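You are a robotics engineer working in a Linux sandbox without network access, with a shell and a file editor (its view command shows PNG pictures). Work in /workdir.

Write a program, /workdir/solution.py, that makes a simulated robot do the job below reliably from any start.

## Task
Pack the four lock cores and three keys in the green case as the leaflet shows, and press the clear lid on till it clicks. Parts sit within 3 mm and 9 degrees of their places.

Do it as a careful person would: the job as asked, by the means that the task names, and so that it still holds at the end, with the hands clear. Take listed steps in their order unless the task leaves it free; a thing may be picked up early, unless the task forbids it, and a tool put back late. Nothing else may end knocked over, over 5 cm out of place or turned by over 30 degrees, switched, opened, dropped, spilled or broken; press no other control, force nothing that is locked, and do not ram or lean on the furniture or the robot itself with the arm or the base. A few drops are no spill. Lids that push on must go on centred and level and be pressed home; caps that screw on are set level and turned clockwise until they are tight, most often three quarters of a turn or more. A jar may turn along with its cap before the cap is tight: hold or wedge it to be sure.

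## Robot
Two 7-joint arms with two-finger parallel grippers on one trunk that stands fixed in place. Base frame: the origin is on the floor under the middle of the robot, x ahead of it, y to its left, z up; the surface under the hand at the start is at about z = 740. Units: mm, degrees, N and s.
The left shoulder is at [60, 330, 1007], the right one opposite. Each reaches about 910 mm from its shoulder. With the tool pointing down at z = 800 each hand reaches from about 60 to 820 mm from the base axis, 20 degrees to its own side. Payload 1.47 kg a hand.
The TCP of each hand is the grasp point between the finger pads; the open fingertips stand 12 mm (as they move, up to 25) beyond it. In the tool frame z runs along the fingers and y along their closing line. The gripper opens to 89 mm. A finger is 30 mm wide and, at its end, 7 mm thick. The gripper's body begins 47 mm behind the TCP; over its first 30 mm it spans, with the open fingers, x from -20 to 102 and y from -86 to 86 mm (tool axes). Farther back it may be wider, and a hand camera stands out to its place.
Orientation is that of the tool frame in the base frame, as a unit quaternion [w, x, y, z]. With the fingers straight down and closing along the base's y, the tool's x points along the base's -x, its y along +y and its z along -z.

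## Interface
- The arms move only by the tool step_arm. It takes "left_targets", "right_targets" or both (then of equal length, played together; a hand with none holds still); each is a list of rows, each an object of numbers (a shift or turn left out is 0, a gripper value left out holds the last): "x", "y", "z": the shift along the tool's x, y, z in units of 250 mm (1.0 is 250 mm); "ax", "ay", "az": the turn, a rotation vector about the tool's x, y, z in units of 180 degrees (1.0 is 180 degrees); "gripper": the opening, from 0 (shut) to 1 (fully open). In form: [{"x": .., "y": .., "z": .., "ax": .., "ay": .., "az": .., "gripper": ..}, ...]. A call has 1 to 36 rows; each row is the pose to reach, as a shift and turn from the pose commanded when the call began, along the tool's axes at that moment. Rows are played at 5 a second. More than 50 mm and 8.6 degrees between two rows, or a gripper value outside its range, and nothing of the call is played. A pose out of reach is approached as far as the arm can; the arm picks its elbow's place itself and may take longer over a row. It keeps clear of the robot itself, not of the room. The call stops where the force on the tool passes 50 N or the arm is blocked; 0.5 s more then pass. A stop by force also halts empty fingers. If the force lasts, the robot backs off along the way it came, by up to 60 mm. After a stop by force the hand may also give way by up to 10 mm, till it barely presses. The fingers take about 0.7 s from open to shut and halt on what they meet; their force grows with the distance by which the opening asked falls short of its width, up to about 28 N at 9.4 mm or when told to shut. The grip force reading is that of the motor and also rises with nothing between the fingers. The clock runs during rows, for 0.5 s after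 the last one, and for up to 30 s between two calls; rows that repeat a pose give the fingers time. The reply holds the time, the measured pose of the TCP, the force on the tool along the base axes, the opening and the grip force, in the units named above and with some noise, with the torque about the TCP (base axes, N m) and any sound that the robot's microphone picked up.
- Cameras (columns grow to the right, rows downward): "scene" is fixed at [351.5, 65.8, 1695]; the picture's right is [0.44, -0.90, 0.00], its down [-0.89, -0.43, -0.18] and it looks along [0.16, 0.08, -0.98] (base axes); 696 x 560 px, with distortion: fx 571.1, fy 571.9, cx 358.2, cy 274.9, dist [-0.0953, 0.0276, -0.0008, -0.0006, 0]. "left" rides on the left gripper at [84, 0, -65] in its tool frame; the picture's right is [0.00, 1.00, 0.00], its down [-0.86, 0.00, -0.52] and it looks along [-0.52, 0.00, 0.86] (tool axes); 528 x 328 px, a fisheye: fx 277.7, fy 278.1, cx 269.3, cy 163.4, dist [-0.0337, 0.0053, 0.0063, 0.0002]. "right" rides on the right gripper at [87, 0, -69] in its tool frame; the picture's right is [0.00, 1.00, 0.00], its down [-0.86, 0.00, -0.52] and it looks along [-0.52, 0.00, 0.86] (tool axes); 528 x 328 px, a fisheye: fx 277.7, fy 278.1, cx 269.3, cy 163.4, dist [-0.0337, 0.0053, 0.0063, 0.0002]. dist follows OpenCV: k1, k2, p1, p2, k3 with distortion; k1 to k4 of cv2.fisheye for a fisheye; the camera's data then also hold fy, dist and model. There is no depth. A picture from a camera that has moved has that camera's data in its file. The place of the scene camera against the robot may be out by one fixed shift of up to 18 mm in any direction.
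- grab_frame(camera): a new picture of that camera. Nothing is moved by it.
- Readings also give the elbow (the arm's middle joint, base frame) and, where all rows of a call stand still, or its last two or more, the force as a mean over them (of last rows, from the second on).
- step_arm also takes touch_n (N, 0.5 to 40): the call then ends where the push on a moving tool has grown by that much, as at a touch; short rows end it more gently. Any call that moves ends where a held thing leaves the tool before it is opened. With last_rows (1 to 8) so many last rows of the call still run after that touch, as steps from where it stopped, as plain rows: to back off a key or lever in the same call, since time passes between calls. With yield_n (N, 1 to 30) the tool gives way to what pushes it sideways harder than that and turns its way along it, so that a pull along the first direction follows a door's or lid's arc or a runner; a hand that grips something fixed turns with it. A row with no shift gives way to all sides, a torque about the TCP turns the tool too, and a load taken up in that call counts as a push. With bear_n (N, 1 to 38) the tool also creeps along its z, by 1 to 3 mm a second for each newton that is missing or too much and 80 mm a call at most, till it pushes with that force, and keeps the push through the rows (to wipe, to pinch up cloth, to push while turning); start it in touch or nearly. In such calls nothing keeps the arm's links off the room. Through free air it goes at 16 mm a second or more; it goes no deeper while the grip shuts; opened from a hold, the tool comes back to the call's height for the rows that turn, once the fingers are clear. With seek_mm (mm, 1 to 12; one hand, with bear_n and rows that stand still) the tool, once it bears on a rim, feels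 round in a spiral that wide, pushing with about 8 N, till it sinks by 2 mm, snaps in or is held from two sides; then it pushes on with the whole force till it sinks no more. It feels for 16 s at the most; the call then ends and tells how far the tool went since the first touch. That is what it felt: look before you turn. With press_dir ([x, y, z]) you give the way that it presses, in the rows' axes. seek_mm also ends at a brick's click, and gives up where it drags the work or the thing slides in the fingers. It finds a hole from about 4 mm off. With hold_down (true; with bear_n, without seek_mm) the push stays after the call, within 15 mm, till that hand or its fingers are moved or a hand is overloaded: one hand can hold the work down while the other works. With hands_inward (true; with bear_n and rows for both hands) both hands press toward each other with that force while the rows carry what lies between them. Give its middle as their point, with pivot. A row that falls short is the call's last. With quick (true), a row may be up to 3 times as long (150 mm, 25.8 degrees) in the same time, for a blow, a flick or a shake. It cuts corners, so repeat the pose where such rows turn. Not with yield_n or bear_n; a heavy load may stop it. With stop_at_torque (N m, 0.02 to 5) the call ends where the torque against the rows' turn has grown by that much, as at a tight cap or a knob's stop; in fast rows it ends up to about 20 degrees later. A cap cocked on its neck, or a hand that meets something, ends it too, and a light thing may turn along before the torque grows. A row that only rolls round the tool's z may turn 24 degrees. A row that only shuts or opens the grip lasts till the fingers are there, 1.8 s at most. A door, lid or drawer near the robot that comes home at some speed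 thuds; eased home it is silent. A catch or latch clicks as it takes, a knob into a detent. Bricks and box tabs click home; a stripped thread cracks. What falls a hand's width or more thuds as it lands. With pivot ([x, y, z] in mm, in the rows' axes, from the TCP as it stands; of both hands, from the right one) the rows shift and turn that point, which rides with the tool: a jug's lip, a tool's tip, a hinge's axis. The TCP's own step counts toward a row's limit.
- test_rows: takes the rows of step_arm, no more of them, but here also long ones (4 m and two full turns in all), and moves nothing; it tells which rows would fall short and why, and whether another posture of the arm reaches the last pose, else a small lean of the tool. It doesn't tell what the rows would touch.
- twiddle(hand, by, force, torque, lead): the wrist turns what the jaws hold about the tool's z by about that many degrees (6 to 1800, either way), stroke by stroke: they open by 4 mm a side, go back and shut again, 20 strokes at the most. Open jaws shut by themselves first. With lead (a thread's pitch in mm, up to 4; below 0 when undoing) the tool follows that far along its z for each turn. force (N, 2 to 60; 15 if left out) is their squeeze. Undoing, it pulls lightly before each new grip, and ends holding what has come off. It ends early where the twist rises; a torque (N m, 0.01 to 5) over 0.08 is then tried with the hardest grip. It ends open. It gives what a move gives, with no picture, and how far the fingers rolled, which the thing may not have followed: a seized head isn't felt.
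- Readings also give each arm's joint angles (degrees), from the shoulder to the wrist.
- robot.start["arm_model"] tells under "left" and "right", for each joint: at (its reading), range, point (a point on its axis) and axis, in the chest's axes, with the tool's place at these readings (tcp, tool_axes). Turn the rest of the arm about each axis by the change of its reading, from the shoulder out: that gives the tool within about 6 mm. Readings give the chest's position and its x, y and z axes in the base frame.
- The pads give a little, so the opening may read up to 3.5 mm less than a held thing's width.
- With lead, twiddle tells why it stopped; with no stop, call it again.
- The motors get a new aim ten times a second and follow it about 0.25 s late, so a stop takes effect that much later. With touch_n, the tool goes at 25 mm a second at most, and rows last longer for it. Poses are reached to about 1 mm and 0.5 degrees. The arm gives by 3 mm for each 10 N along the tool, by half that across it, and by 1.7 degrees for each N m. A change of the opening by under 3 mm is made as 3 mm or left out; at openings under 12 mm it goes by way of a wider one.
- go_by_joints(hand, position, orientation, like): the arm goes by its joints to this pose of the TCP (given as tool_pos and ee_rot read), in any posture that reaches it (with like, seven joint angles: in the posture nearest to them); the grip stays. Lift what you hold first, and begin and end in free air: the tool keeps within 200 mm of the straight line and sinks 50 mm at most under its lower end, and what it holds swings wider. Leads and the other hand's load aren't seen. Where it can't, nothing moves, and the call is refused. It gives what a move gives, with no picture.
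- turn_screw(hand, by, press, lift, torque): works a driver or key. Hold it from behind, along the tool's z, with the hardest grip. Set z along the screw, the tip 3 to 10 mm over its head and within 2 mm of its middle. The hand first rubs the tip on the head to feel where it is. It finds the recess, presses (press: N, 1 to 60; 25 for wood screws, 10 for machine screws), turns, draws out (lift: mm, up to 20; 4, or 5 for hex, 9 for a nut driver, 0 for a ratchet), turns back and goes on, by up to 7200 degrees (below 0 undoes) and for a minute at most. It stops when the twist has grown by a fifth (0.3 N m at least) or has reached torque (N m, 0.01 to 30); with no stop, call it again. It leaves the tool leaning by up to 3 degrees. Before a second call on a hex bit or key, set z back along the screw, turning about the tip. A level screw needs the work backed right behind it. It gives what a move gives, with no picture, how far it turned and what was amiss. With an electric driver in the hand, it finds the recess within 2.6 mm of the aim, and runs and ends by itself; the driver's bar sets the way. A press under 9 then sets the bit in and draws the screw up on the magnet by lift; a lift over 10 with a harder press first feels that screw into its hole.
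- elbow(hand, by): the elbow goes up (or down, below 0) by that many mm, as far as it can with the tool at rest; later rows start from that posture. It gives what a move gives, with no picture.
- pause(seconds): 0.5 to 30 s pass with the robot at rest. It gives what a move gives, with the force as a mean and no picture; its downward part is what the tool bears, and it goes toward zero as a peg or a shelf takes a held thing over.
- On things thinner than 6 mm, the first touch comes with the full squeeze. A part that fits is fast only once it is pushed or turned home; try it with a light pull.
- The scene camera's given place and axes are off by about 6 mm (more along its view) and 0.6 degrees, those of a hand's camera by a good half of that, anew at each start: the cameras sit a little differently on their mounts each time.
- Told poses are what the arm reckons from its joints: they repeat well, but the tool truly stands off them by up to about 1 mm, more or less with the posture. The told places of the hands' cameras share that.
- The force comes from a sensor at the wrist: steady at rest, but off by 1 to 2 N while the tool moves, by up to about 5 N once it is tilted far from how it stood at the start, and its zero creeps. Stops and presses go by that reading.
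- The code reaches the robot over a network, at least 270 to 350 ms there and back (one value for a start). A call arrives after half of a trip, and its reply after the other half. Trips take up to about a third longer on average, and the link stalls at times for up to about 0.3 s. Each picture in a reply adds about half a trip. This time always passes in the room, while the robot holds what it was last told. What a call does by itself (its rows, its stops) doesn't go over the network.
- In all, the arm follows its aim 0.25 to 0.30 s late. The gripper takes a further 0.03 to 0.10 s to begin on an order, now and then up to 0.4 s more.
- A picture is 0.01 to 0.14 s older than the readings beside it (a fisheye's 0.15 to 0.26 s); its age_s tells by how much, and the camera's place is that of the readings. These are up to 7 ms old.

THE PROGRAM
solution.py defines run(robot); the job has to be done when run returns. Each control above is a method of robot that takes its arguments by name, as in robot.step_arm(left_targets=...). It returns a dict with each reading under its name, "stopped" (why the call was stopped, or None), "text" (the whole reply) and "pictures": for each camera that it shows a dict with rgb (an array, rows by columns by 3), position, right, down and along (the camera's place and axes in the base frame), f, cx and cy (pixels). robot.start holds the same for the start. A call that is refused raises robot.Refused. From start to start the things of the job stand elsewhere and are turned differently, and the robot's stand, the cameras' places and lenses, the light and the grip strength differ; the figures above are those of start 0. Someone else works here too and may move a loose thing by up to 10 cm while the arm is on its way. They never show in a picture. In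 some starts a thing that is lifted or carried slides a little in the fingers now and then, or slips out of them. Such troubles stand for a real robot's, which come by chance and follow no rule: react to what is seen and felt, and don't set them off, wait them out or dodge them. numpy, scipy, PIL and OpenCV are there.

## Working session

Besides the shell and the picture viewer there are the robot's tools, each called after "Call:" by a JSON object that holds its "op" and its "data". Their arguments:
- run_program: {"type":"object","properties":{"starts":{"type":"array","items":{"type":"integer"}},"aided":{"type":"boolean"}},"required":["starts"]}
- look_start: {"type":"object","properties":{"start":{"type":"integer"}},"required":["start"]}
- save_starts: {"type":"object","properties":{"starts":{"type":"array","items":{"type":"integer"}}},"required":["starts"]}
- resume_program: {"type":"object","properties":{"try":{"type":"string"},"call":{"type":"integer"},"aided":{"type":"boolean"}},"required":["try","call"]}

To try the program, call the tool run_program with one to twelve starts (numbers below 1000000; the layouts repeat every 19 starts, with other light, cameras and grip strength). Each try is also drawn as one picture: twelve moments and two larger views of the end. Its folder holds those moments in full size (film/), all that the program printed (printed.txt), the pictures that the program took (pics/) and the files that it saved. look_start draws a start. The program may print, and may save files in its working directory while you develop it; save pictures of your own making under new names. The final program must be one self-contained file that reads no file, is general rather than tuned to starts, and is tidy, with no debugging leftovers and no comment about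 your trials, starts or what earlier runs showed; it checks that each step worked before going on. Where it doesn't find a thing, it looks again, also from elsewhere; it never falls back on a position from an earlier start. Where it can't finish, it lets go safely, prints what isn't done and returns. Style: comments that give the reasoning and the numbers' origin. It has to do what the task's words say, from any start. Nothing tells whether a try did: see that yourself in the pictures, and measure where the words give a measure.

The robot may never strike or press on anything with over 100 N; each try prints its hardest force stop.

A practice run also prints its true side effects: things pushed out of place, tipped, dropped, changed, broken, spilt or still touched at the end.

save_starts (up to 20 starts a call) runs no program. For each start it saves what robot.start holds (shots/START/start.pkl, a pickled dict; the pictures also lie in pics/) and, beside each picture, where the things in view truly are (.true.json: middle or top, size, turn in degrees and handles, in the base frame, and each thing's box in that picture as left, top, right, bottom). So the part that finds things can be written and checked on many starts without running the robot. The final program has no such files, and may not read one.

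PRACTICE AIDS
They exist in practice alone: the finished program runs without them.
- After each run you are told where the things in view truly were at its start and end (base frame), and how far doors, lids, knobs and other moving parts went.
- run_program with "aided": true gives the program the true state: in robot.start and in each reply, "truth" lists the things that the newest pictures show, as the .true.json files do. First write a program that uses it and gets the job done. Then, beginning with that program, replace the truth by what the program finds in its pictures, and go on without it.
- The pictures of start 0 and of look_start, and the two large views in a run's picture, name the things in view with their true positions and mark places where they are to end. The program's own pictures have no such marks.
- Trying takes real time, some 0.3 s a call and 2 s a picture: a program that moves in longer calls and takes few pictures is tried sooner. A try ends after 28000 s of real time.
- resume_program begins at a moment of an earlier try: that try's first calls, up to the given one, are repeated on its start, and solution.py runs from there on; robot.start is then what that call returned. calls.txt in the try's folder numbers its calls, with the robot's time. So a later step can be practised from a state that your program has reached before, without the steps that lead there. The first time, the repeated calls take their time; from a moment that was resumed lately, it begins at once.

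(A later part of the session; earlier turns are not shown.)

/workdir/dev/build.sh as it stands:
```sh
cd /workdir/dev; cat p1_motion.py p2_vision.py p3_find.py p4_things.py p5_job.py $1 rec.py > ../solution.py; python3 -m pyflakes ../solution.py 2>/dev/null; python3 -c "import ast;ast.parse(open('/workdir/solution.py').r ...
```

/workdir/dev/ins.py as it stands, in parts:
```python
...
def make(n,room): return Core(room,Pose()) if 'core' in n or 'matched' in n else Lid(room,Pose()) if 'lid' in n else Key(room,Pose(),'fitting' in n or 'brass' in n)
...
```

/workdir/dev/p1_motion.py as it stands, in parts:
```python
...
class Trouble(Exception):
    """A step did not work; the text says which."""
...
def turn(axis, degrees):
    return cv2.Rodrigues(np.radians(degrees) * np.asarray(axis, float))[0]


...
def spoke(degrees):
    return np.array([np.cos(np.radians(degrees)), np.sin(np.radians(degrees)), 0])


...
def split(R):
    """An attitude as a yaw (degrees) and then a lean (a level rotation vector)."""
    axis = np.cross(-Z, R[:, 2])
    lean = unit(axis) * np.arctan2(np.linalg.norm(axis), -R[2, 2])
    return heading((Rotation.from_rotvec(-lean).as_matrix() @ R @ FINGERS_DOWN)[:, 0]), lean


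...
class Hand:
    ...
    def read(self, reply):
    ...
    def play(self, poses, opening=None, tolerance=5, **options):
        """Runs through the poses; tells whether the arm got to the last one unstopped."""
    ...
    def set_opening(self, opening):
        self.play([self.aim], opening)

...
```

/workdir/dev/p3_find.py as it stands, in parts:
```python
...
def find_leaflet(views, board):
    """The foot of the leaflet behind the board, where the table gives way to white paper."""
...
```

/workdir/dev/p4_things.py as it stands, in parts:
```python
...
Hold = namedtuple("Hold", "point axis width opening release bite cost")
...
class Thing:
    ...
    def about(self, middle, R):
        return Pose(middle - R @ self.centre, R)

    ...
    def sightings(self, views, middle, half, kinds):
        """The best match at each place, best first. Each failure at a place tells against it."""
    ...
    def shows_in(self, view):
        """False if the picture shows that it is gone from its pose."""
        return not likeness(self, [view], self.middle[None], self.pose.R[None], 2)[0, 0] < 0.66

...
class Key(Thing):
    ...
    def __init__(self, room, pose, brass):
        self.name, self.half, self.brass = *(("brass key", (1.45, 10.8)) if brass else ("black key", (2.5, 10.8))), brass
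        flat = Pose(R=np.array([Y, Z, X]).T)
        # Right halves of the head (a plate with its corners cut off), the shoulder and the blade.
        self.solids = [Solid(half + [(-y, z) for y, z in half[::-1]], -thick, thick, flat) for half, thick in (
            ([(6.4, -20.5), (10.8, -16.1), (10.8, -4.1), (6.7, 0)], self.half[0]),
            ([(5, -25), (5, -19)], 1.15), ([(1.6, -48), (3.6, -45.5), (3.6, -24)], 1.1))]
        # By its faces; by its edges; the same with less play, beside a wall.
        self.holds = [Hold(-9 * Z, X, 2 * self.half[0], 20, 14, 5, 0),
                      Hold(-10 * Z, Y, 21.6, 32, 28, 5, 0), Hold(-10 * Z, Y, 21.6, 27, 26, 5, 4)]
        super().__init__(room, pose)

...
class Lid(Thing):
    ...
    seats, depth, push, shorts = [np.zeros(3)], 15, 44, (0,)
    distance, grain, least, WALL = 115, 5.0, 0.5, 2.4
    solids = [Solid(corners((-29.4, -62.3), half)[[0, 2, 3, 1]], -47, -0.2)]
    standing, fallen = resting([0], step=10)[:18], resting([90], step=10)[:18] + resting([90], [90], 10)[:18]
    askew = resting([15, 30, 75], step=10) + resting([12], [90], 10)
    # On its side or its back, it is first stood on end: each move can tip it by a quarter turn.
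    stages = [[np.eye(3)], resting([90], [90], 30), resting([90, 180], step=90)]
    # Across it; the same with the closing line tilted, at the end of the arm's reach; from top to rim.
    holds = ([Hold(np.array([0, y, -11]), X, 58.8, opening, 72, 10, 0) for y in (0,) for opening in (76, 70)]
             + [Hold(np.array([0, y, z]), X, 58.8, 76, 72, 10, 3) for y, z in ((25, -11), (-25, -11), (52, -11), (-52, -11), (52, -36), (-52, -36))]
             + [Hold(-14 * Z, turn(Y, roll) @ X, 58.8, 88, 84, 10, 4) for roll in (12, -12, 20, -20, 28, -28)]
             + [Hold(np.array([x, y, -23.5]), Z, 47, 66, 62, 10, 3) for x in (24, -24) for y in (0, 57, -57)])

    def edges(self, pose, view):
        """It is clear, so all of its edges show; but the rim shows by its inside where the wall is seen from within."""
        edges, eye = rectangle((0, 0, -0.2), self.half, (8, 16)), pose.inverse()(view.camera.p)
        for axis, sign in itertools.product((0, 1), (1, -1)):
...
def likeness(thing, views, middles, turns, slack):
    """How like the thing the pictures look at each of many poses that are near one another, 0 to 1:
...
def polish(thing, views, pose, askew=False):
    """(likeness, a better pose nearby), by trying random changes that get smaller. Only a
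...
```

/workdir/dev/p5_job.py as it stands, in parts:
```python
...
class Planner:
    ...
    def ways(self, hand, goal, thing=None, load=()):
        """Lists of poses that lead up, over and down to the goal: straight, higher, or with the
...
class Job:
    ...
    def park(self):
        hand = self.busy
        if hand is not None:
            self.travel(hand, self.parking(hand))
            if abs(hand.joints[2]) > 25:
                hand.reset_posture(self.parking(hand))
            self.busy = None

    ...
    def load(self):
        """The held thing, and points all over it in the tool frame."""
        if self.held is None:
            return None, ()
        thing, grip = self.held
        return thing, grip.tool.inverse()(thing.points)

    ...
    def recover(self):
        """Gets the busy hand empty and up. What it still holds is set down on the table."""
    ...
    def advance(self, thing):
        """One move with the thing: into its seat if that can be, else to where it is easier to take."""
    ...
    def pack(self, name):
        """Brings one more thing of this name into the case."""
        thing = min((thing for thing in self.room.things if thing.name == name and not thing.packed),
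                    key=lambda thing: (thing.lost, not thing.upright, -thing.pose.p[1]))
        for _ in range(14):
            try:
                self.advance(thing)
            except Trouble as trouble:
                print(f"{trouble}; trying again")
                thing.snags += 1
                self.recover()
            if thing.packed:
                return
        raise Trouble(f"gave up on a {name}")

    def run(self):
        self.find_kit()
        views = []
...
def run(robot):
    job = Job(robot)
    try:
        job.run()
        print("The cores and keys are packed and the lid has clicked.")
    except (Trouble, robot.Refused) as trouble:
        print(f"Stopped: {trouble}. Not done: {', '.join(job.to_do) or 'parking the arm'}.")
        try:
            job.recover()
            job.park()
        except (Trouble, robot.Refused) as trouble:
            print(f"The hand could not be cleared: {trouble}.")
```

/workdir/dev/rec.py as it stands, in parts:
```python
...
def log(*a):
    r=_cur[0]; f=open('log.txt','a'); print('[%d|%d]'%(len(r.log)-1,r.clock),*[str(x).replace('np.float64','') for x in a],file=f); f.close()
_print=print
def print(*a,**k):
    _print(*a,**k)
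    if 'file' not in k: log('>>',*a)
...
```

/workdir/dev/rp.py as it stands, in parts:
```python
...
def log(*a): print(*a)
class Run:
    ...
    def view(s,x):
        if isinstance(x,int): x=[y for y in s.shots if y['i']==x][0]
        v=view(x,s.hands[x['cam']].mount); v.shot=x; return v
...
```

View /workdir/v/sh.png

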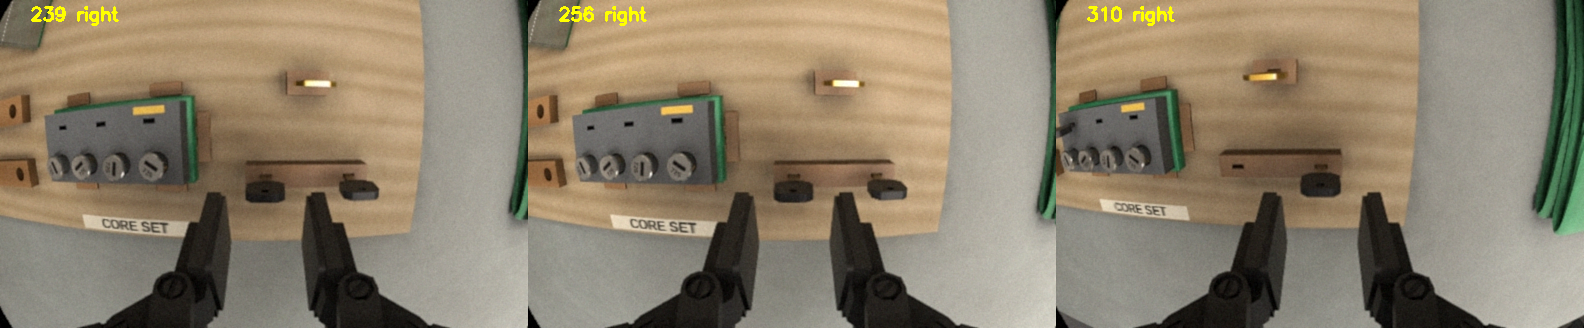

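```bash
cd /workdir/dev && cat t_18.py; echo ------; cat t_19.py; echo -----; cat ins.py; echo ----; cat rp.py
```

```text
from ins import *
ims=[]
for n,nm,key in(('015_start66','core','matched'),('015_start68','lid','lid')):
    r=Run(n); sh=[x for x in r.shots if 'sweep' in x['tag']][:8]; V=[r.view(x) for x in sh]; T=[t for x in sh for t in x['truth'] if key in t['name']]
    r.room.leaflet=find_leaflet(V,r.room.board); print(r.room.board.inverse()(r.room.leaflet.p))
    t=make(nm,r.room); S=t.sightings(V,*r.room.whole,1)
    for u in T:
        if nm=='lid' or min(np.linalg.norm(p(t.centre)-u['centre']) for s,p in S)>6: c=np.array(u['centre']); uu=u
    print(uu,r.room.board.inverse()(c)); t.pose=t.about(c,turn(Z,uu['yaw']+90))
    for v in V:
        if v.covers(c): ims.append(draw(v,t,110 if nm=='lid' else 50,260,'%.2f %.2f'%(likeness(t,[v],c[None],t.pose.R[None],1)[0,0],unit(v.camera.p-c)[2])))
save('a.png',tile(ims,6))
------
from ins import *
for n in('015_start66','014_start47'):
    r=Run(n); sh=[x for x in r.shots if 'sweep' in x['tag']][:8]; V=[r.view(x) for x in sh]
    c=r.room.board((-48.2,-93.2,27)); ch=Chart(c,(30,30),1.5)
    for m in (4,6,10): print(n,m,[(round(s,2),(p-c).round()) for s,p,_ in peaks(ch,ch.vote(V,face_score,m),0.4)])
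    print(r.room.bare(c[None],BOARD), [round(float(ch.vote([v],face_score,6)[0][18:23,18:23].max()),2) for v in V])
-----
from rp import *
import re
def make(n,room): return Core(room,Pose()) if 'core' in n or 'matched' in n else Lid(room,Pose()) if 'lid' in n else Key(room,Pose(),'fitting' in n or 'brass' in n)
def inspects(pat):
    for d in sorted(glob.glob('/workdir/runs/'+pat)):
        n=d.split('/')[-1]
        ls=open(d+'/log.txt').read().split('\n'); r=None; name=None
        for l in ls:
            m=re.match(r'\[\d+\|\d+\] plan (lock core|black key|brass key|lid)',l)
            if m: name=m[1]
            m=re.match(r'\[(\d+)\|\d+\] measured \[(.*?)\] \[(.*?)\]',l)
            if not m: continue
            r=r or Run(n); i=int(m[1]); p=np.array(m[3].split(),float); dp=np.array(m[2].split(),float)
            sh=[x for x in r.shots if x['i']<=i and 'inspect' in x['tag']][-2:]; hv=[x for x in r.shots if i<x['i']<i+12 and 'pick' in x['tag']][:1]
            key={'lock core':'matched','lid':'lid'}.get(name,'key')
            T=[t for x in sh+hv for t in x['truth'] if key in t['name']]
            if not T: continue
            t=min(T,key=lambda t:np.linalg.norm((np.array(t['centre'])-p)[:2]))
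            yield dict(run=r,n=n,name=name,old=p,before=p-dp,truth=t,shots=sh,hover=hv)

from drops import crop,drops
def draw(v,t,half,size,txt=''):
    c=t.middle; im=crop(v,c,half,size); px=(v.project(t.pose(t.edges(t.pose,v).points))-v.project(c)+half)*size/2/half
    for p in px: cv2.circle(im,tuple(np.round(p).astype(int)),1,(255,0,0),-1)
    cv2.putText(im,txt,(3,14),0,.45,(255,255,0),1); return im
----
# helpers to rebuild views and room from a logged run of the full program
from ds import *
def att(p):
    y,l=split(p.R); return (int(round(y)),int(round(np.degrees(np.linalg.norm(l)))),int(round(np.degrees(np.arcsin(-p.R[2,0])))))
def log(*a): print(*a)
class Run:
    def __init__(s,name):
        s.L=L=lg.load(name); s.shots=[]; last=L[0][2]
        for i,(n,a,r) in enumerate(L):
            if n!='grab_frame':
                if 'left_tool_pos' in r: last=r
                continue
            c=a['camera']
            if c!='scene': s.shots.append(dict(i=i,tag=r['tag'],cam=c,pic=r['pictures'][c],truth=r.get('truth'),tool=toolpose(last,c),opening=last[c+'_gripper_width']))
        class R: start=L[0][2]
        s.hands={k:Hand(R,k) for k in('left','right')}
        f='/workdir/dev/cache_%s.pkl'%name.split('/')[-1]
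        if __import__('os').path.exists(f): cal=pickle.load(open(f,'rb'))
        else:
            cal={}; board=find_board([View(lg.rgb([r for n,a,r in L if n=='grab_frame'][0]['pictures']['scene']))]); g=board@Pose((-50,0,27))
            for k in('right','left'):
                sh=[x for x in s.shots if x['cam']==k and 'calibrate' in x['tag']][:5]; g=spot_case(view(sh[0]),g,60)
                m,g=calibrate([view(x) for x in sh[1:]],g); cal[k]=(m.fix.p,m.fix.R,m.cast,g.p,g.R)
            pickle.dump(cal,open(f,'wb'))
        for k,v in cal.items(): s.hands[k].mount=Mount(Pose(*v[:2]),v[2]); s.hands[k].case=Pose(*v[3:])
        s.room=Room(s.hands['left'].case)
    def view(s,x):
        if isinstance(x,int): x=[y for y in s.shots if y['i']==x][0]
        v=view(x,s.hands[x['cam']].mount); v.shot=x; return v
    def views(s,a,b,tag=None): return [s.view(x) for x in s.shots if a<=x['i']<=b and (tag is None or tag in x['tag'])]
```

```bash
cd /workdir/dev && cat > t_20.py <<'E'
from ins import *
res={}
for d in sorted(glob.glob('/workdir/runs/016*')+glob.glob('/workdir/runs/015*')):
    n=d.split('/')[-1]; ls=open(d+'/log.txt').read().split('\n')
    try: r=Run(n)
    except Exception as e: print(n,e); continue
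    for x in r.shots:
        if 'pick' not in x['tag'][:3]: continue
        name=[m[2] for l in ls for m in [re.match(r'\[(\d+)\|\d+\] plan (lock core|black key|brass key|lid)',l)] if m and int(m[1])<=x['i']][-1]
        key={'lock core':'matched','lid':'lid'}.get(name,'key')
        T=[t for t in x['truth'] or [] if key in t['name']]
        if not T: continue
        tr=min(T,key=lambda t:np.linalg.norm((np.array(t['centre'])-x['tool']((0,0,50)))[:2]))
        t=make(name,r.room); c=np.array(tr['centre']); v=r.view(x)
        if name=='lock core':
            if abs(c[2]-762)>2 and abs(c[2]-753.5)>1.5: continue
            R=np.eye(3)
        elif name=='lid': R=turn(Z,tr['yaw']+90)
        else: R=r.room.case.R@Key.standing[0]
        s,p=polish(t,[v],t.about(c,R)); c2=p(t.centre)
        here=likeness(t,[v],c2[None],p.R[None],2)[0,0]
        away=[likeness(t,[v],(c2+25*spoke(a))[None],p.R[None],2)[0,0] for a in range(0,360,60)]
        res.setdefault(name,[]).append((here,np.nanmax(away),np.nanmedian(away),np.linalg.norm(c2-c)))
for k,v in res.items():
    v=np.array(v); print(k,len(v),'here',np.sort(v[:,0]).round(2)[:12],'away max',np.sort(v[:,1])[::-1].round(2)[:8],'med',np.nanmedian(v[:,2]).round(2))
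E
timeout 570 python3 t_20.py 2>&1 | grep -v Warn | tail
```

```text
lock core 94 here [0.8  0.81 0.82 0.83 0.83 0.84 0.84 0.84 0.84 0.85 0.85 0.86] away max [0.82 0.6  0.56 0.54 0.53 0.53 0.51 0.51] med 0.21
black key 68 here [0.6  0.63 0.64 0.71 0.89 0.92 0.92 0.92 0.93 0.93 0.94 0.94] away max [0.4  0.39 0.35 0.35 0.31 0.31 0.31 0.3 ] med 0.14
brass key 32 here [0.94 0.95 0.96 0.97 0.97 0.97 0.98 0.98 0.98 0.98 0.98 0.98] away max [0.27 0.26 0.21 0.19 0.19 0.18 0.17 0.17] med 0.13
lid 54 here [0.64 0.66 0.68 0.68 0.69 0.7  0.7  0.71 0.72 0.72 0.72 0.73] away max [0.54 0.54 0.49 0.49 0.46 0.46 0.44 0.44] med 0.27
```

```bash
cd /workdir/runs && grep -h "\] case " 01[3-6]*/log.txt | awk '{print $NF}' | sort -n | head -30 | tr '\n' ' '; grep -h "\] case " 01[3-6]*/log.txt | wc -l; grep -l -i "moved\|not where" 01[3-6]*/printed.txt; grep -h ">>" 01[3-6]*/log.txt | cut -d' ' -f3- | cut -c1-70 | sort | uniq -c | sort -rn | head -30; ls 015_start58; cat 015_start58/*.txt | grep -v "^\[" | grep -v step_arm | grep -v "pause\|grab_fr\|test_rows" | head -20
```

```text
0.5 0.6 0.61 0.68 0.73 0.75 0.79 0.83 0.83 0.83 0.84 0.84 0.85 0.85 0.85 0.85 0.85 0.85 0.86 0.87 0.87 0.87 0.87 0.87 0.88 0.88 0.88 0.88 0.88 0.88 137
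014_start42/printed.txt
015_start71/printed.txt
016_start81/printed.txt
     57 no clear way for the right arm; trying again
     29 no way to take the lock core; trying again
     12 no clear way for the left arm; trying again
      6 The cores and keys are packed and the lid has clicked.
      5 Stopped: gave up on a lid. Not done: lid.
      4 Stopped: gave up on a lock core. Not done: lock core, black key, black
      3 the black key seems to have been moved; trying again
      3 no way to take the brass key; trying again
      2 the lock core is not where it was; trying again
      2 the grip on the lid reads 69.1 mm; trying again
      2 the grip on the lid reads 68.8 mm; trying again
      2 The hand could not be cleared: no clear way for the right arm.
      2 The hand could not be cleared: no clear way for the left arm.
      1 the right arm was stopped on its way (stopped in row 6 (right hand): t
      1 the lock core slipped out of the fingers; trying again
      1 the left arm was stopped on its way (stopped in row 7 (left hand): the
      1 the left arm was stopped on its way (stopped in row 11 (left hand): th
      1 the brass key is not in its seat (-3 mm); trying again
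      1 no lock core is in sight; trying again
      1 Stopped: the right arm was stopped on its way (stopped in row 1 (right
      1 Stopped: no clear way for the right arm. Not done: lock core, lock cor
      1 Stopped: no clear way for the left arm. Not done: lock core, lock core
      1 Stopped: gave up on a lock core. Not done: lock core, lock core, black
      1 Stopped: gave up on a brass key. Not done: brass key, lid.
calls.txt
film
film.png
log.pkl
log.txt
pics
printed.txt
solution.py
1 2.1 s go_by_joints
2 5.1 s go_by_joints
189 272.9 s elbow
214 310.9 s elbow
233 344.7 s elbow
291 433.6 s elbow
```

```bash
cd /workdir/dev && python3 - <<'E'
import re
s=open('p4_things.py').read()
s=s.replace("self.pose.R[None], 2)[0, 0] < 0.66","self.pose.R[None], 2)[0, 0] < self.least")
s=s.replace("Hold(-10 * Z, Y, 21.6, 32, 28, 5, 0), Hold(-10 * Z, Y, 21.6, 27, 26, 5, 4)]","Hold(-10 * Z, Y, 21.6, 32, 28, 5, 2), Hold(-10 * Z, Y, 21.6, 27, 26, 5, 5)]")
s=s.replace("holds = ([Hold(np.array([0, y, -11]), X, 58.8, opening, 72, 10, 0) for y in (0,) for opening in (76, 70)]","holds = ([Hold(-11 * Z, X, 58.8, opening, 72, 10, 0) for opening in (76, 70)]")
open('p4_things.py','w').write(s)
s=open('p5_job.py').read()
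s=s.replace("""            try:
                self.advance(thing)
            except Trouble as trouble:
                print(f"{trouble}; trying again")
                thing.snags += 1
                self.recover()
""","""            try:
                self.recover()
                self.advance(thing)
            except (Trouble, self.robot.Refused) as trouble:
                print(f"{trouble}; trying again")
                thing.snags += 1
""")
s=s.replace("""        try:
            job.recover()
            job.park()
        except (Trouble, robot.Refused) as trouble:
            print(f"The hand could not be cleared: {trouble}.")
""","""        for _ in range(3):
            try:
                job.recover()
                return job.park()
            except (Trouble, robot.Refused) as trouble:
                print(f"The hand is not clear yet: {trouble}.")
""")
open('p5_job.py','w').write(s)
E
grep -n "hold.cost\|\.cost ==" p4_things.py p5_job.py
cat > x2.py <<'E'


# ---- test extra: drops things on the way
_travel=Job.travel
_P={'lock core':0.15,'black key':0.55,'brass key':0.55,'lid':0.7}
def _t(self,hand,goal):
    if not hasattr(self,'_rng'):
        self._rng=np.random.default_rng(int(self.robot.start['pictures']['scene']['rgb'][::7,::7].sum())); self._seen=set()
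    if self.held is not None and id(self.held[0]) not in self._seen:
        th=self.held[0]; self._seen.add(id(th))
        if self._rng.random()<_P[th.name]:
            way=next(filter(hand.can_follow,self.planner.ways(hand,goal,*self.load())))
            path=hand.path(hand.aim,way); k=self._rng.integers(1,len(path)+1)
            hand.play(path[:k]); hand.set_opening(self.held[1].hold.width+8); log('INJECT',th.name,k,len(path),hand.pose.p)
            hand.set_opening(0)
            raise Trouble('dropped on purpose')
    return _travel(self,hand,goal)
Job.travel=_t
E
sh build.sh x2.py
```

```text
p4_things.py:140:        return grip.hold.cost == 0 and self.upright
p4_things.py:167:                        grips.append(Grip(hold, tool, hold.cost + 0.6 * (abs(aside) - abs(places[0][0])), low))
p5_job.py:347:        if not -2.2 < hand.opening - hold.width < (12 if hold.cost and hold.width > 40 else 1.5):
```

Call:
{"op": "run_program", "data": {"starts": [86,87,88,89,90,91,92,93,94,95], "aided": true}}

```text
start 86: the program ran to its end; ended at 1158 s after 629 calls; force stops 0; side effects: none; picture: runs/018_start86/film.png
truly, at the start (base frame, mm): matched core middle [738.0, 207.0, 753.0], turned 93.0 degrees; matched core middle [570.0, -228.0, 762.0], turned 32.0 degrees; matched core middle [583.0, -86.0, 762.0], turned 157.0 degrees; matched core middle [655.0, 178.0, 753.0], turned -3.0 degrees; black-headed key middle [614.0, -190.0, 773.0], turned -90.0 degrees; black-headed key middle [614.0, -245.0, 773.0], turned -90.0 degrees; fitting key middle [674.0, -217.0, 773.0], turned -90.0 degrees; case lid middle [748.0, -18.0, 772.0], turned 52.0 degrees; core case middle [640.0, -80.0, 762.0], turned -90.0 degrees; core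 set kit board middle [690.0, -80.0, 751.0], turned -90.0 degrees
truly, at the end (base frame, mm): matched core middle [628.0, -37.0, 774.0], turned 60.0 degrees; matched core middle [628.0, -120.0, 774.0], turned 47.0 degrees; matched core middle [628.0, -93.0, 774.0], turned 157.0 degrees; matched core middle [628.0, -65.0, 774.0], turned -11.0 degrees; black-headed key middle [654.0, -41.0, 779.0], turned -90.0 degrees; black-headed key middle [656.0, -79.0, 779.0], turned -90.0 degrees; fitting key middle [656.0, -116.0, 779.0], turned -90.0 degrees; case lid middle [640.0, -79.0, 785.0], turned -90.0 degrees; green crew t-shirt middle [694.0, 459.0, 797.0], its own corners (two of the hem, then the upper outer ends) [[602.0, 495.0, 746.0], [641.0, 465.0, 745.0], [586.0, 370.0, 754.0], [605.0, 430.0, 745.0]], the middle of its top edge [732.0, 454.0, 841.0], 11% lying open; shirt basket middle [690.0, 460.0, 762.0], turned 90.0 degrees; folded green t-shirt middle [724.0, -594.0, 769.0], turned -89.0 degrees; folded green t-shirt middle [741.0, -589.0, 749.0], turned -91.0 degrees; core case middle [640.0, -79.0, 762.0], turned -90.0 degrees
dropped on purpose; trying again
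dropped on purpose; trying again
dropped on purpose; trying again
the fingers met something on the way to the lid; trying again
The cores and keys are packed and the lid has clicked.

start 87: the program did not end by itself; ended at 109 s after 77 calls; force stops 0; side effects: none; picture: runs/018_start87/film.png
truly, at the start (base frame, mm): matched core middle [528.0, 113.0, 762.0], turned -117.0 degrees; matched core middle [551.0, -284.0, 762.0], turned -168.0 degrees; matched core middle [519.0, 208.0, 753.0], turned -28.0 degrees; matched core middle [528.0, 26.0, 762.0], turned 95.0 degrees; black-headed key middle [564.0, -190.0, 773.0], turned -90.0 degrees; black-headed key middle [564.0, -245.0, 773.0], turned -90.0 degrees; fitting key middle [624.0, -217.0, 773.0], turned -90.0 degrees; case lid middle [731.0, 10.0, 772.0], turned 46.0 degrees; core case middle [590.0, -80.0, 762.0], turned -90.0 degrees; core set kit board middle [640.0, -80.0, 751.0], turned -90.0 degrees
truly, at the end (base frame, mm): matched core middle [528.0, 113.0, 762.0], turned -117.0 degrees; matched core middle [551.0, -284.0, 762.0], turned -168.0 degrees; matched core middle [519.0, 208.0, 753.0], turned -28.0 degrees; matched core middle [528.0, 26.0, 762.0], turned 95.0 degrees; black-headed key middle [564.0, -190.0, 773.0], turned -90.0 degrees; black-headed key middle [564.0, -245.0, 773.0], turned -90.0 degrees; fitting key middle [624.0, -217.0, 773.0], turned -90.0 degrees; case lid middle [731.0, 10.0, 772.0], turned 46.0 degrees; green crew t-shirt middle [644.0, 459.0, 797.0], its own corners (two of the hem, then the upper outer ends) [[552.0, 495.0, 746.0], [591.0, 465.0, 745.0], [536.0, 370.0, 754.0], [555.0, 430.0, 745.0]], the middle of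 its top edge [682.0, 454.0, 841.0], 11% lying open; shirt basket middle [640.0, 460.0, 762.0], turned 90.0 degrees; folded green t-shirt middle [674.0, -594.0, 769.0], turned -89.0 degrees; folded green t-shirt middle [691.0, -589.0, 749.0], turned -91.0 degrees; core case middle [590.0, -80.0, 762.0], turned -90.0 degrees; core set kit board middle [640.0, -80.0, 751.0], turned -90.0 degrees

start 88: the program ran to its end; ended at 2495 s after 1281 calls; force stops 0; side effects: none; picture: runs/018_start88/film.png
truly, at the start (base frame, mm): matched core middle [492.0, 81.0, 762.0], turned 93.0 degrees; matched core middle [468.0, -123.0, 762.0], turned 123.0 degrees; matched core middle [549.0, 161.0, 762.0], turned 103.0 degrees; matched core middle [496.0, 235.0, 753.0], turned -146.0 degrees; black-headed key middle [514.0, -140.0, 773.0], turned -90.0 degrees; black-headed key middle [514.0, -195.0, 773.0], turned -90.0 degrees; fitting key middle [574.0, -167.0, 773.0], turned -90.0 degrees; case lid middle [689.0, 23.0, 772.0], turned 75.0 degrees; core case middle [540.0, -30.0, 762.0], turned -90.0 degrees; core set kit board middle [590.0, -30.0, 751.0], turned -90.0 degrees
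truly, at the end (base frame, mm): 
dropped on purpose; trying again
the black key is not home in its seat; trying again
Stopped: gave up on a black key. Not done: black key, brass key, lid.

start 89: the program ran to its end; ended at 1975 s after 1008 calls; force stops 0; side effects: none; picture: runs/018_start89/film.png
truly, at the start (base frame, mm): matched core middle [600.0, 213.0, 753.0], turned -46.0 degrees; matched core middle [624.0, 126.0, 762.0], turned -43.0 degrees; matched core middle [616.0, 163.0, 762.0], turned 80.0 degrees; matched core middle [748.0, 271.0, 747.0], turned -175.0 degrees; black-headed key middle [664.0, -90.0, 773.0], turned -90.0 degrees; black-headed key middle [664.0, -145.0, 773.0], turned -90.0 degrees; fitting key middle [724.0, -117.0, 773.0], turned -90.0 degrees; case lid middle [824.0, 135.0, 772.0], turned 168.0 degrees; core case middle [690.0, 20.0, 762.0], turned -90.0 degrees; folded green t-shirt middle [774.0, -494.0, 769.0], turned -89.0 degrees; core set kit board middle [740.0, 20.0, 751.0], turned -90.0 degrees; folded green t-shirt middle [791.0, -489.0, 749.0], turned -91.0 degrees
truly, at the end (base frame, mm): matched core middle [677.0, 62.0, 774.0], turned -56.0 degrees; matched core middle [678.0, 6.0, 774.0], turned -56.0 degrees; matched core middle [678.0, 34.0, 774.0], turned 62.0 degrees; matched core middle [678.0, -21.0, 774.0], turned -37.0 degrees; black-headed key middle [704.0, 58.0, 779.0], turned -89.0 degrees; black-headed key middle [704.0, 21.0, 779.0], turned -89.0 degrees; fitting key middle [704.0, -17.0, 779.0], turned -89.0 degrees; case lid middle [801.0, 52.0, 772.0], turned 92.0 degrees; green crew t-shirt middle [744.0, 559.0, 797.0], its own corners (two of the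 hem, then the upper outer ends) [[653.0, 595.0, 746.0], [692.0, 565.0, 745.0], [637.0, 470.0, 754.0], [655.0, 530.0, 745.0]], the middle of its top edge [782.0, 554.0, 841.0], 11% lying open; folded green t-shirt middle [774.0, -494.0, 769.0], turned -89.0 degrees; shirt basket middle [740.0, 560.0, 762.0], turned 90.0 degrees; folded green t-shirt middle [791.0, -489.0, 749.0], turned -91.0 degrees
the lock core seems to have been moved; trying again
the grip on the lock core reads 16.8 mm; trying again
dropped on purpose; trying again
dropped on purpose; trying again
dropped on purpose; trying again
Stopped: gave up on a lid. Not done: lid.

start 90: the program ran to its end; ended at 1186 s after 608 calls; force stops 0; side effects: none; picture: runs/018_start90/film.png
truly, at the start (base frame, mm): matched core middle [466.0, 143.0, 762.0], turned 16.0 degrees; matched core middle [464.0, 223.0, 753.0], turned 72.0 degrees; matched core middle [533.0, 180.0, 762.0], turned -56.0 degrees; matched core middle [475.0, 51.0, 762.0], turned -102.0 degrees; black-headed key middle [514.0, -140.0, 773.0], turned -90.0 degrees; black-headed key middle [514.0, -195.0, 773.0], turned -90.0 degrees; fitting key middle [574.0, -167.0, 773.0], turned -90.0 degrees; case lid middle [661.0, 107.0, 772.0], turned 105.0 degrees; core case middle [540.0, -30.0, 762.0], turned -90.0 degrees; core set kit board middle [590.0, -30.0, 751.0], turned -90.0 degrees; green crew t-shirt middle [594.0, 509.0, 797.0], its own corners (two of the hem, then the upper outer ends) [[503.0, 545.0, 746.0], [542.0, 515.0, 745.0], [487.0, 420.0, 754.0], [505.0, 480.0, 745.0]], the middle of its top edge [632.0, 504.0, 841.0], 11% lying open
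truly, at the end (base frame, mm): matched core middle [528.0, -44.0, 774.0], turned 0.0 degrees; matched core middle [529.0, 12.0, 774.0], turned 56.0 degrees; matched core middle [529.0, -17.0, 774.0], turned -118.0 degrees; matched core middle [529.0, -72.0, 774.0], turned -120.0 degrees; black-headed key middle [555.0, 7.0, 779.0], turned -90.0 degrees; black-headed key middle [555.0, -31.0, 779.0], turned -90.0 degrees; fitting key middle [555.0, -70.0, 779.0], turned -90.0 degrees; case lid middle [541.0, -31.0, 785.0], turned 90.0 degrees; green crew t-shirt middle [594.0, 509.0, 797.0], its own corners (two of the hem, then the upper outer ends) [[503.0, 545.0, 746.0], [542.0, 515.0, 745.0], [487.0, 420.0, 754.0], [505.0, 480.0, 745.0]], the middle of its top edge [632.0, 504.0, 841.0], 11% lying open; folded green t-shirt middle [624.0, -544.0, 769.0], turned -89.0 degrees; shirt basket middle [590.0, 510.0, 762.0], turned 90.0 degrees; folded green t-shirt middle [641.0, -539.0, 749.0], turned -91.0 degrees
dropped on purpose; trying again
dropped on purpose; trying again
dropped on purpose; trying again
The cores and keys are packed and the lid has clicked.

start 91: the program did not end by itself; ended at 108 s after 77 calls; force stops 0; side effects: none; picture: runs/018_start91/film.png
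truly, at the start (base frame, mm): matched core middle [550.0, 202.0, 753.0], turned 37.0 degrees; matched core middle [519.0, 129.0, 762.0], turned -151.0 degrees; matched core middle [461.0, -56.0, 762.0], turned 97.0 degrees; matched core middle [449.0, -270.0, 753.0], turned 149.0 degrees; black-headed key middle [514.0, -190.0, 773.0], turned -90.0 degrees; black-headed key middle [514.0, -245.0, 773.0], turned -90.0 degrees; fitting key middle [574.0, -217.0, 773.0], turned -90.0 degrees; case lid middle [673.0, -8.0, 772.0], turned -29.0 degrees; core case middle [540.0, -80.0, 762.0], turned -90.0 degrees; core set kit board middle [590.0, -80.0, 751.0], turned -90.0 degrees; green crew t-shirt middle [594.0, 459.0, 797.0], its own corners (two of the hem, then the upper outer ends) [[502.0, 495.0, 746.0], [541.0, 465.0, 745.0], [486.0, 370.0, 754.0], [505.0, 430.0, 745.0]], the middle of its top edge [632.0, 454.0, 841.0], 11% lying open
truly, at the end (base frame, mm): matched core middle [550.0, 202.0, 753.0], turned 37.0 degrees; matched core middle [519.0, 129.0, 762.0], turned -151.0 degrees; matched core middle [461.0, -56.0, 762.0], turned 97.0 degrees; matched core middle [449.0, -270.0, 753.0], turned 149.0 degrees; black-headed key middle [514.0, -190.0, 773.0], turned -90.0 degrees; black-headed key middle [514.0, -245.0, 773.0], turned -90.0 degrees; fitting key middle [574.0, -217.0, 773.0], turned -90.0 degrees; case lid middle [673.0, -8.0, 772.0], turned -29.0 degrees; green crew t-shirt middle [594.0, 459.0, 797.0], its own corners (two of the hem, then the upper outer ends) [[502.0, 495.0, 746.0], [541.0, 465.0, 745.0], [486.0, 370.0, 754.0], [505.0, 430.0, 745.0]], the middle of its top edge [632.0, 454.0, 841.0], 11% lying open; shirt basket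 middle [590.0, 460.0, 762.0], turned 90.0 degrees; folded green t-shirt middle [624.0, -594.0, 769.0], turned -89.0 degrees; folded green t-shirt middle [641.0, -589.0, 749.0], turned -91.0 degrees; core case middle [540.0, -80.0, 762.0], turned -90.0 degrees; core set kit board middle [590.0, -80.0, 751.0], turned -90.0 degrees

start 92: the program did not end by itself; ended at 100 s after 77 calls; force stops 0; side effects: none; picture: runs/018_start92/film.png
truly, at the start (base frame, mm): matched core middle [538.0, -71.0, 762.0], turned 3.0 degrees; matched core middle [496.0, 122.0, 753.0], turned -161.0 degrees; matched core middle [597.0, 317.0, 753.0], turned 1.0 degrees; matched core middle [535.0, 293.0, 753.0], turned -27.0 degrees; black-headed key middle [564.0, -90.0, 773.0], turned -90.0 degrees; black-headed key middle [564.0, -145.0, 773.0], turned -90.0 degrees; fitting key middle [624.0, -117.0, 773.0], turned -90.0 degrees; case lid middle [761.0, 92.0, 772.0], turned 92.0 degrees; core case middle [590.0, 20.0, 762.0], turned -90.0 degrees; core set kit board middle [640.0, 20.0, 751.0], turned -90.0 degrees
truly, at the end (base frame, mm): matched core middle [538.0, -71.0, 762.0], turned 3.0 degrees; matched core middle [496.0, 122.0, 753.0], turned -161.0 degrees; matched core middle [597.0, 317.0, 753.0], turned 1.0 degrees; matched core middle [535.0, 293.0, 753.0], turned -27.0 degrees; black-headed key middle [564.0, -90.0, 773.0], turned -90.0 degrees; black-headed key middle [564.0, -145.0, 773.0], turned -90.0 degrees; fitting key middle [624.0, -117.0, 773.0], turned -90.0 degrees; case lid middle [761.0, 92.0, 772.0], turned 92.0 degrees; green crew t-shirt middle [644.0, 559.0, 797.0], its own corners (two of the hem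, then the upper outer ends) [[552.0, 595.0, 746.0], [591.0, 565.0, 745.0], [536.0, 470.0, 754.0], [555.0, 530.0, 745.0]], the middle of its top edge [682.0, 554.0, 841.0], 11% lying open; shirt basket middle [640.0, 560.0, 762.0], turned 90.0 degrees; folded green t-shirt middle [674.0, -494.0, 769.0], turned -89.0 degrees; folded green t-shirt middle [691.0, -489.0, 749.0], turned -91.0 degrees; core case middle [590.0, 20.0, 762.0], turned -90.0 degrees; core set kit board middle [640.0, 20.0, 751.0], turned -90.0 degrees

start 93: the program ran to its end; ended at 738 s after 406 calls; force stops 0; side effects: none; picture: runs/018_start93/film.png
truly, at the start (base frame, mm): matched core middle [623.0, 268.0, 753.0], turned 175.0 degrees; matched core middle [492.0, 135.0, 762.0], turned -112.0 degrees; matched core middle [445.0, 3.0, 753.0], turned -5.0 degrees; matched core middle [550.0, -92.0, 762.0], turned 5.0 degrees; black-headed key middle [514.0, -90.0, 773.0], turned -90.0 degrees; black-headed key middle [514.0, -145.0, 773.0], turned -90.0 degrees; fitting key middle [574.0, -117.0, 773.0], turned -90.0 degrees; case lid middle [699.0, 125.0, 772.0], turned 85.0 degrees; core case middle [540.0, 20.0, 762.0], turned -90.0 degrees; core set kit board middle [590.0, 20.0, 751.0], turned -90.0 degrees
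truly, at the end (base frame, mm): matched core middle [528.0, 62.0, 774.0], turned 146.0 degrees; matched core middle [529.0, 34.0, 774.0], turned -125.0 degrees; matched core middle [529.0, 5.0, 774.0], turned -11.0 degrees; matched core middle [529.0, -22.0, 774.0], turned -70.0 degrees; black-headed key middle [555.0, 57.0, 779.0], turned -90.0 degrees; black-headed key middle [555.0, 20.0, 779.0], turned -90.0 degrees; fitting key middle [555.0, -19.0, 779.0], turned -90.0 degrees; case lid middle [541.0, 20.0, 785.0], turned 90.0 degrees; green crew t-shirt middle [594.0, 559.0, 797.0], its own corners (two of the hem, then the upper outer ends) [[502.0, 595.0, 746.0], [541.0, 565.0, 745.0], [486.0, 470.0, 754.0], [505.0, 530.0, 745.0]], the middle of its top edge [632.0, 554.0, 841.0], 11% lying open; folded green t-shirt middle [624.0, -494.0, 769.0], turned -89.0 degrees; folded green t-shirt middle [641.0, -489.0, 749.0], turned -91.0 degrees; shirt basket middle [590.0, 560.0, 762.0], turned 90.0 degrees
dropped on purpose; trying again
The cores and keys are packed and the lid has clicked.

start 94: the program ran to its end; ended at 1530 s after 787 calls; force stops 0; side effects: none; picture: runs/018_start94/film.png
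truly, at the start (base frame, mm): matched core middle [514.0, 3.0, 762.0], turned -16.0 degrees; matched core middle [627.0, 179.0, 753.0], turned 163.0 degrees; matched core middle [536.0, -110.0, 762.0], turned -31.0 degrees; matched core middle [518.0, -44.0, 762.0], turned 40.0 degrees; black-headed key middle [564.0, -190.0, 773.0], turned -90.0 degrees; black-headed key middle [564.0, -245.0, 773.0], turned -90.0 degrees; fitting key middle [624.0, -217.0, 773.0], turned -90.0 degrees; case lid middle [734.0, -161.0, 772.0], turned -76.0 degrees; core case middle [590.0, -80.0, 762.0], turned -90.0 degrees; core set kit board middle [640.0, -80.0, 751.0], turned -90.0 degrees; folded green t-shirt middle [674.0, -594.0, 769.0], turned -89.0 degrees; folded green t-shirt middle [691.0, -589.0, 749.0], turned -91.0 degrees
truly, at the end (base frame, mm): matched core middle [579.0, -66.0, 774.0], turned -12.0 degrees; matched core middle [578.0, -38.0, 774.0], turned 154.0 degrees; matched core middle [578.0, -123.0, 774.0], turned -100.0 degrees; matched core middle [579.0, -94.0, 774.0], turned 35.0 degrees; black-headed key middle [606.0, -42.0, 779.0], turned -90.0 degrees; black-headed key middle [544.0, -212.0, 759.0], turned -90.0 degrees; fitting key middle [624.0, -217.0, 773.0], turned -90.0 degrees; case lid middle [734.0, -161.0, 772.0], turned -76.0 degrees; green crew t-shirt middle [644.0, 459.0, 797.0], its own corners (two of the hem, then the upper outer ends) [[552.0, 495.0, 746.0], [591.0, 465.0, 745.0], [536.0, 370.0, 754.0], [555.0, 430.0, 745.0]], the middle of its top edge [682.0, 454.0, 841.0], 11% lying open; shirt basket middle [640.0, 460.0, 762.0], turned 90.0 degrees; folded green t-shirt middle [674.0, -594.0, 769.0], turned -89.0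 degrees; folded green t-shirt middle [691.0, -589.0, 749.0], turned -91.0 degrees; core case middle [590.0, -80.0, 762.0], turned -90.0 degrees; core set kit board middle [640.0, -80.0, 751.0], turned -90.0 degrees
dropped on purpose; trying again
dropped on purpose; trying again
Stopped: gave up on a black key. Not done: black key, brass key, lid.

start 95: the program ran to its end; ended at 1017 s after 548 calls; force stops 0; side effects: none; picture: runs/018_start95/film.png
truly, at the start (base frame, mm): matched core middle [477.0, 283.0, 762.0], turned 47.0 degrees; matched core middle [467.0, 228.0, 762.0], turned 121.0 degrees; matched core middle [551.0, 319.0, 747.0], turned -3.0 degrees; matched core middle [483.0, 90.0, 762.0], turned -57.0 degrees; black-headed key middle [514.0, -40.0, 773.0], turned -90.0 degrees; black-headed key middle [514.0, -95.0, 773.0], turned -90.0 degrees; fitting key middle [574.0, -67.0, 773.0], turned -90.0 degrees; case lid middle [643.0, 25.0, 772.0], turned -89.0 degrees; core case middle [540.0, 70.0, 762.0], turned -90.0 degrees; core set kit board middle [590.0, 70.0, 751.0], turned -90.0 degrees; green crew t-shirt middle [594.0, 609.0, 797.0], its own corners (two of the hem, then the upper outer ends) [[502.0, 645.0, 746.0], [541.0, 615.0, 745.0], [486.0, 520.0, 754.0], [505.0, 580.0, 745.0]], the middle of its top edge [632.0, 604.0, 841.0], 11% lying open; shirt basket middle [590.0, 610.0, 762.0], turned 90.0 degrees; core set leaflet middle [848.0, 103.0, 873.0], turned -89.0 degrees
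truly, at the end (base frame, mm): matched core middle [529.0, 112.0, 774.0], turned 30.0 degrees; matched core middle [529.0, 85.0, 774.0], turned 101.0 degrees; matched core middle [528.0, 28.0, 774.0], turned -98.0 degrees; matched core middle [529.0, 56.0, 774.0], turned -58.0 degrees; black-headed key middle [555.0, 108.0, 779.0], turned -90.0 degrees; black-headed key middle [556.0, 71.0, 779.0], turned -90.0 degrees; fitting key middle [556.0, 32.0, 779.0], turned 90.0 degrees; case lid middle [541.0, 70.0, 785.0], turned -90.0 degrees; folded green t-shirt middle [624.0, -444.0, 769.0], turned -89.0 degrees; folded green t-shirt middle [641.0, -439.0, 749.0], turned -91.0 degrees; green crew t-shirt middle [594.0, 609.0, 797.0], its own corners (two of the hem, then the upper outer ends) [[502.0, 645.0, 746.0], [541.0, 615.0, 745.0], [486.0, 520.0, 754.0], [505.0, 580.0, 745.0]], the middle of its top edge [632.0, 604.0, 841.0], 11% lying open; shirt basket middle [590.0, 610.0, 762.0], turned 90.0 degrees; core case middle [541.0, 70.0, 762.0], turned -90.0 degrees; core set kit board middle [590.0, 70.0, 751.0], turned -90.0 degrees
dropped on purpose; trying again
The cores and keys are packed and the lid has clicked.
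```

```bash
cd /workdir/dev && cat > t_21.py <<'E'
from ins import *
import resource
def rss(t): print(t,resource.getrusage(resource.RUSAGE_SELF).ru_maxrss//1024,'MB',round(time.process_time(),1))
rss('start')
r=Run('018_start93'); sh=[x for x in r.shots if 'sweep' in x['tag']][:8]; V=[r.view(x) for x in sh]; rss('views')
r.room.leaflet=find_leaflet(V,r.room.board); rss('leaflet')
for nm in('lid','core','black'):
    t=make(nm,r.room); S=t.sightings(V,*r.room.whole,1); rss(nm); print([(round(s,2),p(t.centre).round().tolist()) for s,p in S[:5]])
E
python3 t_21.py 2>&1 | sed 's/np.float64//g'
```

```text
start 91 MB 0.5
views 180 MB 7.2
leaflet 180 MB 7.2
lid 484 MB 22.3
[((0.76), [699.0, 126.0, 772.0]), ((0.5), [541.0, 21.0, 800.0]), ((0.47), [562.0, 190.0, 772.0]), ((0.45), [506.0, 192.0, 772.0]), ((0.44), [645.0, 191.0, 772.0])]
core 596 MB 29.7
[((1.18), [551.0, -92.0, 762.0]), ((1.07), [446.0, 5.0, 754.0]), ((1.01), [493.0, 137.0, 762.0]), ((0.99), [623.0, 269.0, 754.0]), ((0.43), [478.0, 29.0, 762.0])]
black 596 MB 32.3
[((0.75), [515.0, -145.0, 773.0]), ((0.74), [515.0, -89.0, 773.0]), ((0.61), [568.0, -16.0, 780.0]), ((0.55), [482.0, 392.0, 810.0]), ((0.54), [569.0, 1.0, 773.0])]
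```

```bash
cd /workdir/runs && sed -n '/INJECT/,$p' 018_start88/log.txt | cut -c1-190 | head -70
```

```text
[279|524] INJECT black key 2 5 [ 528.7 -128.6  885.1]
[280|525] >> dropped on purpose; trying again
[299|555] hunt black key 70 4 [((0.64), [475, -149, 752]), ((0.49), [498, -134, 752]), ((0.43), [514, -65, 781]), ((0.39), [541, -90, 773])]
[316|594] measured black key 4 0.81  [ 474.5 -148.8  752.3] moved 1.4 tilt 90 37
[321|617] drag [-68.  18.   0.] (90, 0, 0) [ 0.2 -0.1 -1.6] [0.5 0.2 0.3]
[322|621] dragged [-68.6  18.5  -0.3] [0.6 0.1 0. ] None
[324|623] plan black key left hold 1 low final True cost 22.3 pick (37, 30, -30) place (0, 60, 60) goal [15.   0.1 39. ]
[342|654] measured black key 4 0.04 LOST [ 405.9 -130.3  752.3] moved 0.0 tilt 90 37
[364|697] hunt black key 70 4 [((0.68), [474, -149, 752]), ((0.41), [476, -131, 752]), ((0.31), [458, -58, 753]), ((0.21), [458, -60, 773])]
[381|735] measured black key 4 0.8  [ 474.4 -148.7  752.3] moved 1.5 tilt 90 36
[388|761] drag [-68.  18.   0.] (90, 0, 0) [ 0.3 -0.2 -1.8] [0.1 0.6 0.8]
[389|765] dragged [-68.5  18.2  -0.3] [ 0.4  0.1 -0.1] None
[391|767] plan black key left hold 1 low final True cost 21.7 pick (36, 36, -36) place (0, 54, 54) goal [15.   0.1 35. ]
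[408|796] measured black key 4 0.05 LOST [ 405.9 -130.5  752.3] moved 0.0 tilt 90 36
[430|840] hunt black key 70 4 [((0.67), [474, -150, 752]), ((0.4), [476, -131, 752]), ((0.28), [466, -61, 752]), ((0.21), [458, -59, 773])]
[447|874] measured black key 4 0.82  [ 474.3 -148.8  752.1] moved 0.9 tilt 90 37
[448|874] plan black key right hold 1 low final False cost 16.2 pick (-143, 12, 12) place (-25, 12, 12) goal [-172.2  129.5  -33.5]
[456|895] ground [ 0.1 -0.1 -0.6] [-0.5  0.3  0.5]
[459|900] gripped 22.0 20.8 [-0.5  0.5  0. ] off [0.2 0.2 0.6]
[464|912] set down [0.8 0.8 2. ] [-0.5  0.5  0.4] 22.0
[467|915] plan black key right hold 1 low final True cost 18.6 pick (155, 65, -65) place (-180, 25, 25) goal [15.   0.1 27. ]
[485|949] measured black key 4 0.71  [388.1  90.8 742.7] moved 1.4 tilt 90 155
[486|949] plan black key right hold 1 low final True cost 18.6 pick (155, 65, -65) place (-180, 25, 25) goal [15.   0.1 27. ]
[494|970] ground [-0.2  0.2 -0.2] [-0.8  0.2  0.5]
[497|974] gripped 22.0 20.8 [-0.9  0.1  0.9] off [-0.2 -0.1 -0.1]
[502|983] case [ 0.  -0.3  0.3] -0.05 0.94
[505|989] above [-0.9 -0.1 -0. ]
[507|994] poke 0 0 False 0.0 of 21.0 [-0.2 -0.3  0.3] [-0.4 -0.3 21. ]
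[510|999] poke 2 0 False 0.1 of 21.0 [-0.3  0.3 -0.2] [ 0.6  0.2 20.9]
[513|1004] poke -2 0 False 0.3 of 21.0 [-0.4  0.1  0.1] [ 0.2  0.2 20.7]
[516|1009] poke 0 1.5 False 0.9 of 21.0 [-0.5  0.2  0. ] [-0.  -0.3 20.1]
[519|1015] poke 0 -1.5 False 1.3 of 21.0 [-0.3  0.2  0.1] [-0.4  0.1 19.7]
[522|1020] poke 4 0 False 2.0 of 21.0 [-0.4 -0.4  0.6] [ 0.1  0.3 19. ]
[525|1026] poke -4 0 False 2.2 of 21.0 [-0.5  0.1 -0.3] [-0.1  0.1 18.8]
[528|1032] poke 2 1.5 False 2.7 of 21.0 [-0.7 -0.1  0.1] [-0.2 -0.6 18.3]
[531|1037] poke -2 -1.5 False 4.0 of 21.0 [-0.5  0.3 -0.2] [ 0.2  0.8 17. ]
[534|1044] poke 2 -1.5 False 4.1 of 21.0 [-0.7  0.   0.3] [ 0.7 -0.8 16.9]
[537|1050] poke -2 1.5 False 5.8 of 21.0 [-0.4  0.3 -0.4] [-0.1  0.5 15.2]
[540|1056] poke 6 0 False 7.1 of 21.0 [-0.4  0.1 -0.5] [-0.2 -0.8 13.9]
[543|1063] poke -6 0 False 10.7 of 21.0 [-0.6  0.3 -0.2] [ 0.1  0.5 10.3]
[546|1070] poke 8 0 True 20.7 of 21.0 [-1.2  0.6  1.2] [-1.6 -0.1  0.3]
[553|1084] felt -6.7 [-0.7  0.2 -0.2] (180, 0, 0)
[554|1086] >> the black key is not home in its seat; trying again
[571|1113] hunt black key 70 4 [((0.61), [531, -29, 778]), ((0.54), [553, -6, 791]), ((0.47), [552, 22, 793]), ((0.44), [514, -64, 773])]
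[588|1147] measured black key 4 0.62  [531.  -29.9 779. ] moved 0.8 tilt 90 1
[594|1168] drag [45.  0.  0.] (120, 10, -10) [ 2.1 -1.  -1.2] [0.  0.  0.8]
[595|1171] dragged [44.6  0.8 -0.5] [ 0.4 -0.3 -0.1] None
[599|1178] plan black key right hold 1  final True cost 20.8 pick (-179, 18, 18) place (-180, 72, -72) goal [15.   0.1 39. ]
[616|1206] measured black key 4 0.46 LOST [575.6 -29.1 779. ] moved 0.0 tilt 90 1
[635|1239] hunt black key 70 4 [((0.6), [568, -12, 766]), ((0.59), [532, -29, 778]), ((0.56), [567, 12, 771]), ((0.54), [554, -6, 791])]
[652|1275] measured black key 4 0.49 LOST [568.3 -12.5 766.3] moved 0.0 tilt 90 92
[652|1275] hunt black key 135 4 [((0.59), [532, -29, 778]), ((0.55), [567, 13, 773]), ((0.46), [567, -12, 773]), ((0.41), [514, -2, 773])]
[669|1318] measured black key 4 0.63  [532.5 -29.7 778.9] moved 1.3 tilt 90 0
[674|1338] drag [45.  0.  0.] (120, 10, -10) [ 0.5  1.1 -1.3] [ 0.1 -0.1  0.7]
[675|1341] dragged [43.1 -0.4 -1.6] [0.1 0.  0.3] None
[679|1348] plan black key right hold 1  final True cost 21.0 pick (180, 18, 18) place (-180, 72, -72) goal [15.   0.1 39. ]
[695|1372] measured black key 4 0.51 LOST [575.6 -30.1 778.9] moved 0.0 tilt 90 0
[712|1401] hunt black key 70 4 [((0.62), [533, -29, 778]), ((0.53), [554, -7, 791]), ((0.5), [569, 13, 764]), ((0.48), [568, -56, 766])]
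[729|1430] measured black key 4 0.63  [533.3 -29.5 779. ] moved 0.8 tilt 90 0
[734|1448] drag [24. -6.  0.] (120, 10, -10) [-0.5 -0.6 -1.5] [0.2 0.  0.5]
[735|1450] dragged [23.4 -6.3 -0.1] [ 0.  -0.3  0.1] None
[739|1456] plan black key right hold 1  final True cost 27.9 pick (180, 18, 18) place (-180, 72, -72) goal [15.   0.1 31. ]
[755|1481] measured black key 4 0.59  [546.1 -33.4 778.7] moved 10.9 tilt 90 0
[758|1489] plan black key left hold 2 low final False cost 20.3 pick (-180, 0, 0) place (25, 0, 0) goal [-171.6  -50.7  -33.5]
[775|1518] measured black key 4 0.53  [546.  -32.7 778.3] moved 0.9 tilt 90 1
[776|1518] plan black key left hold 2 low final False cost 20.4 pick (-179, 6, -6) place (25, 6, -6) goal [-171.6  -50.7  -33.5]
[783|1534] ground [-0.2  0.2 -1.2] [ 0.4 -0.1  0.9]
[786|1538] gripped 22.0 20.7 [ 0.4 -0.1  0.4] off [-0.3 -0.1  1. ]
[790|1548] set down [ 1.2 -1.5 17. ] [ 0.7 -0.2  4. ] 18.4
[796|1559] plan black key right hold 1 low final True cost 26.0 pick (-155, 65, -65) place (-180, 25, 25) goal [15.   0.1 27. ]
```

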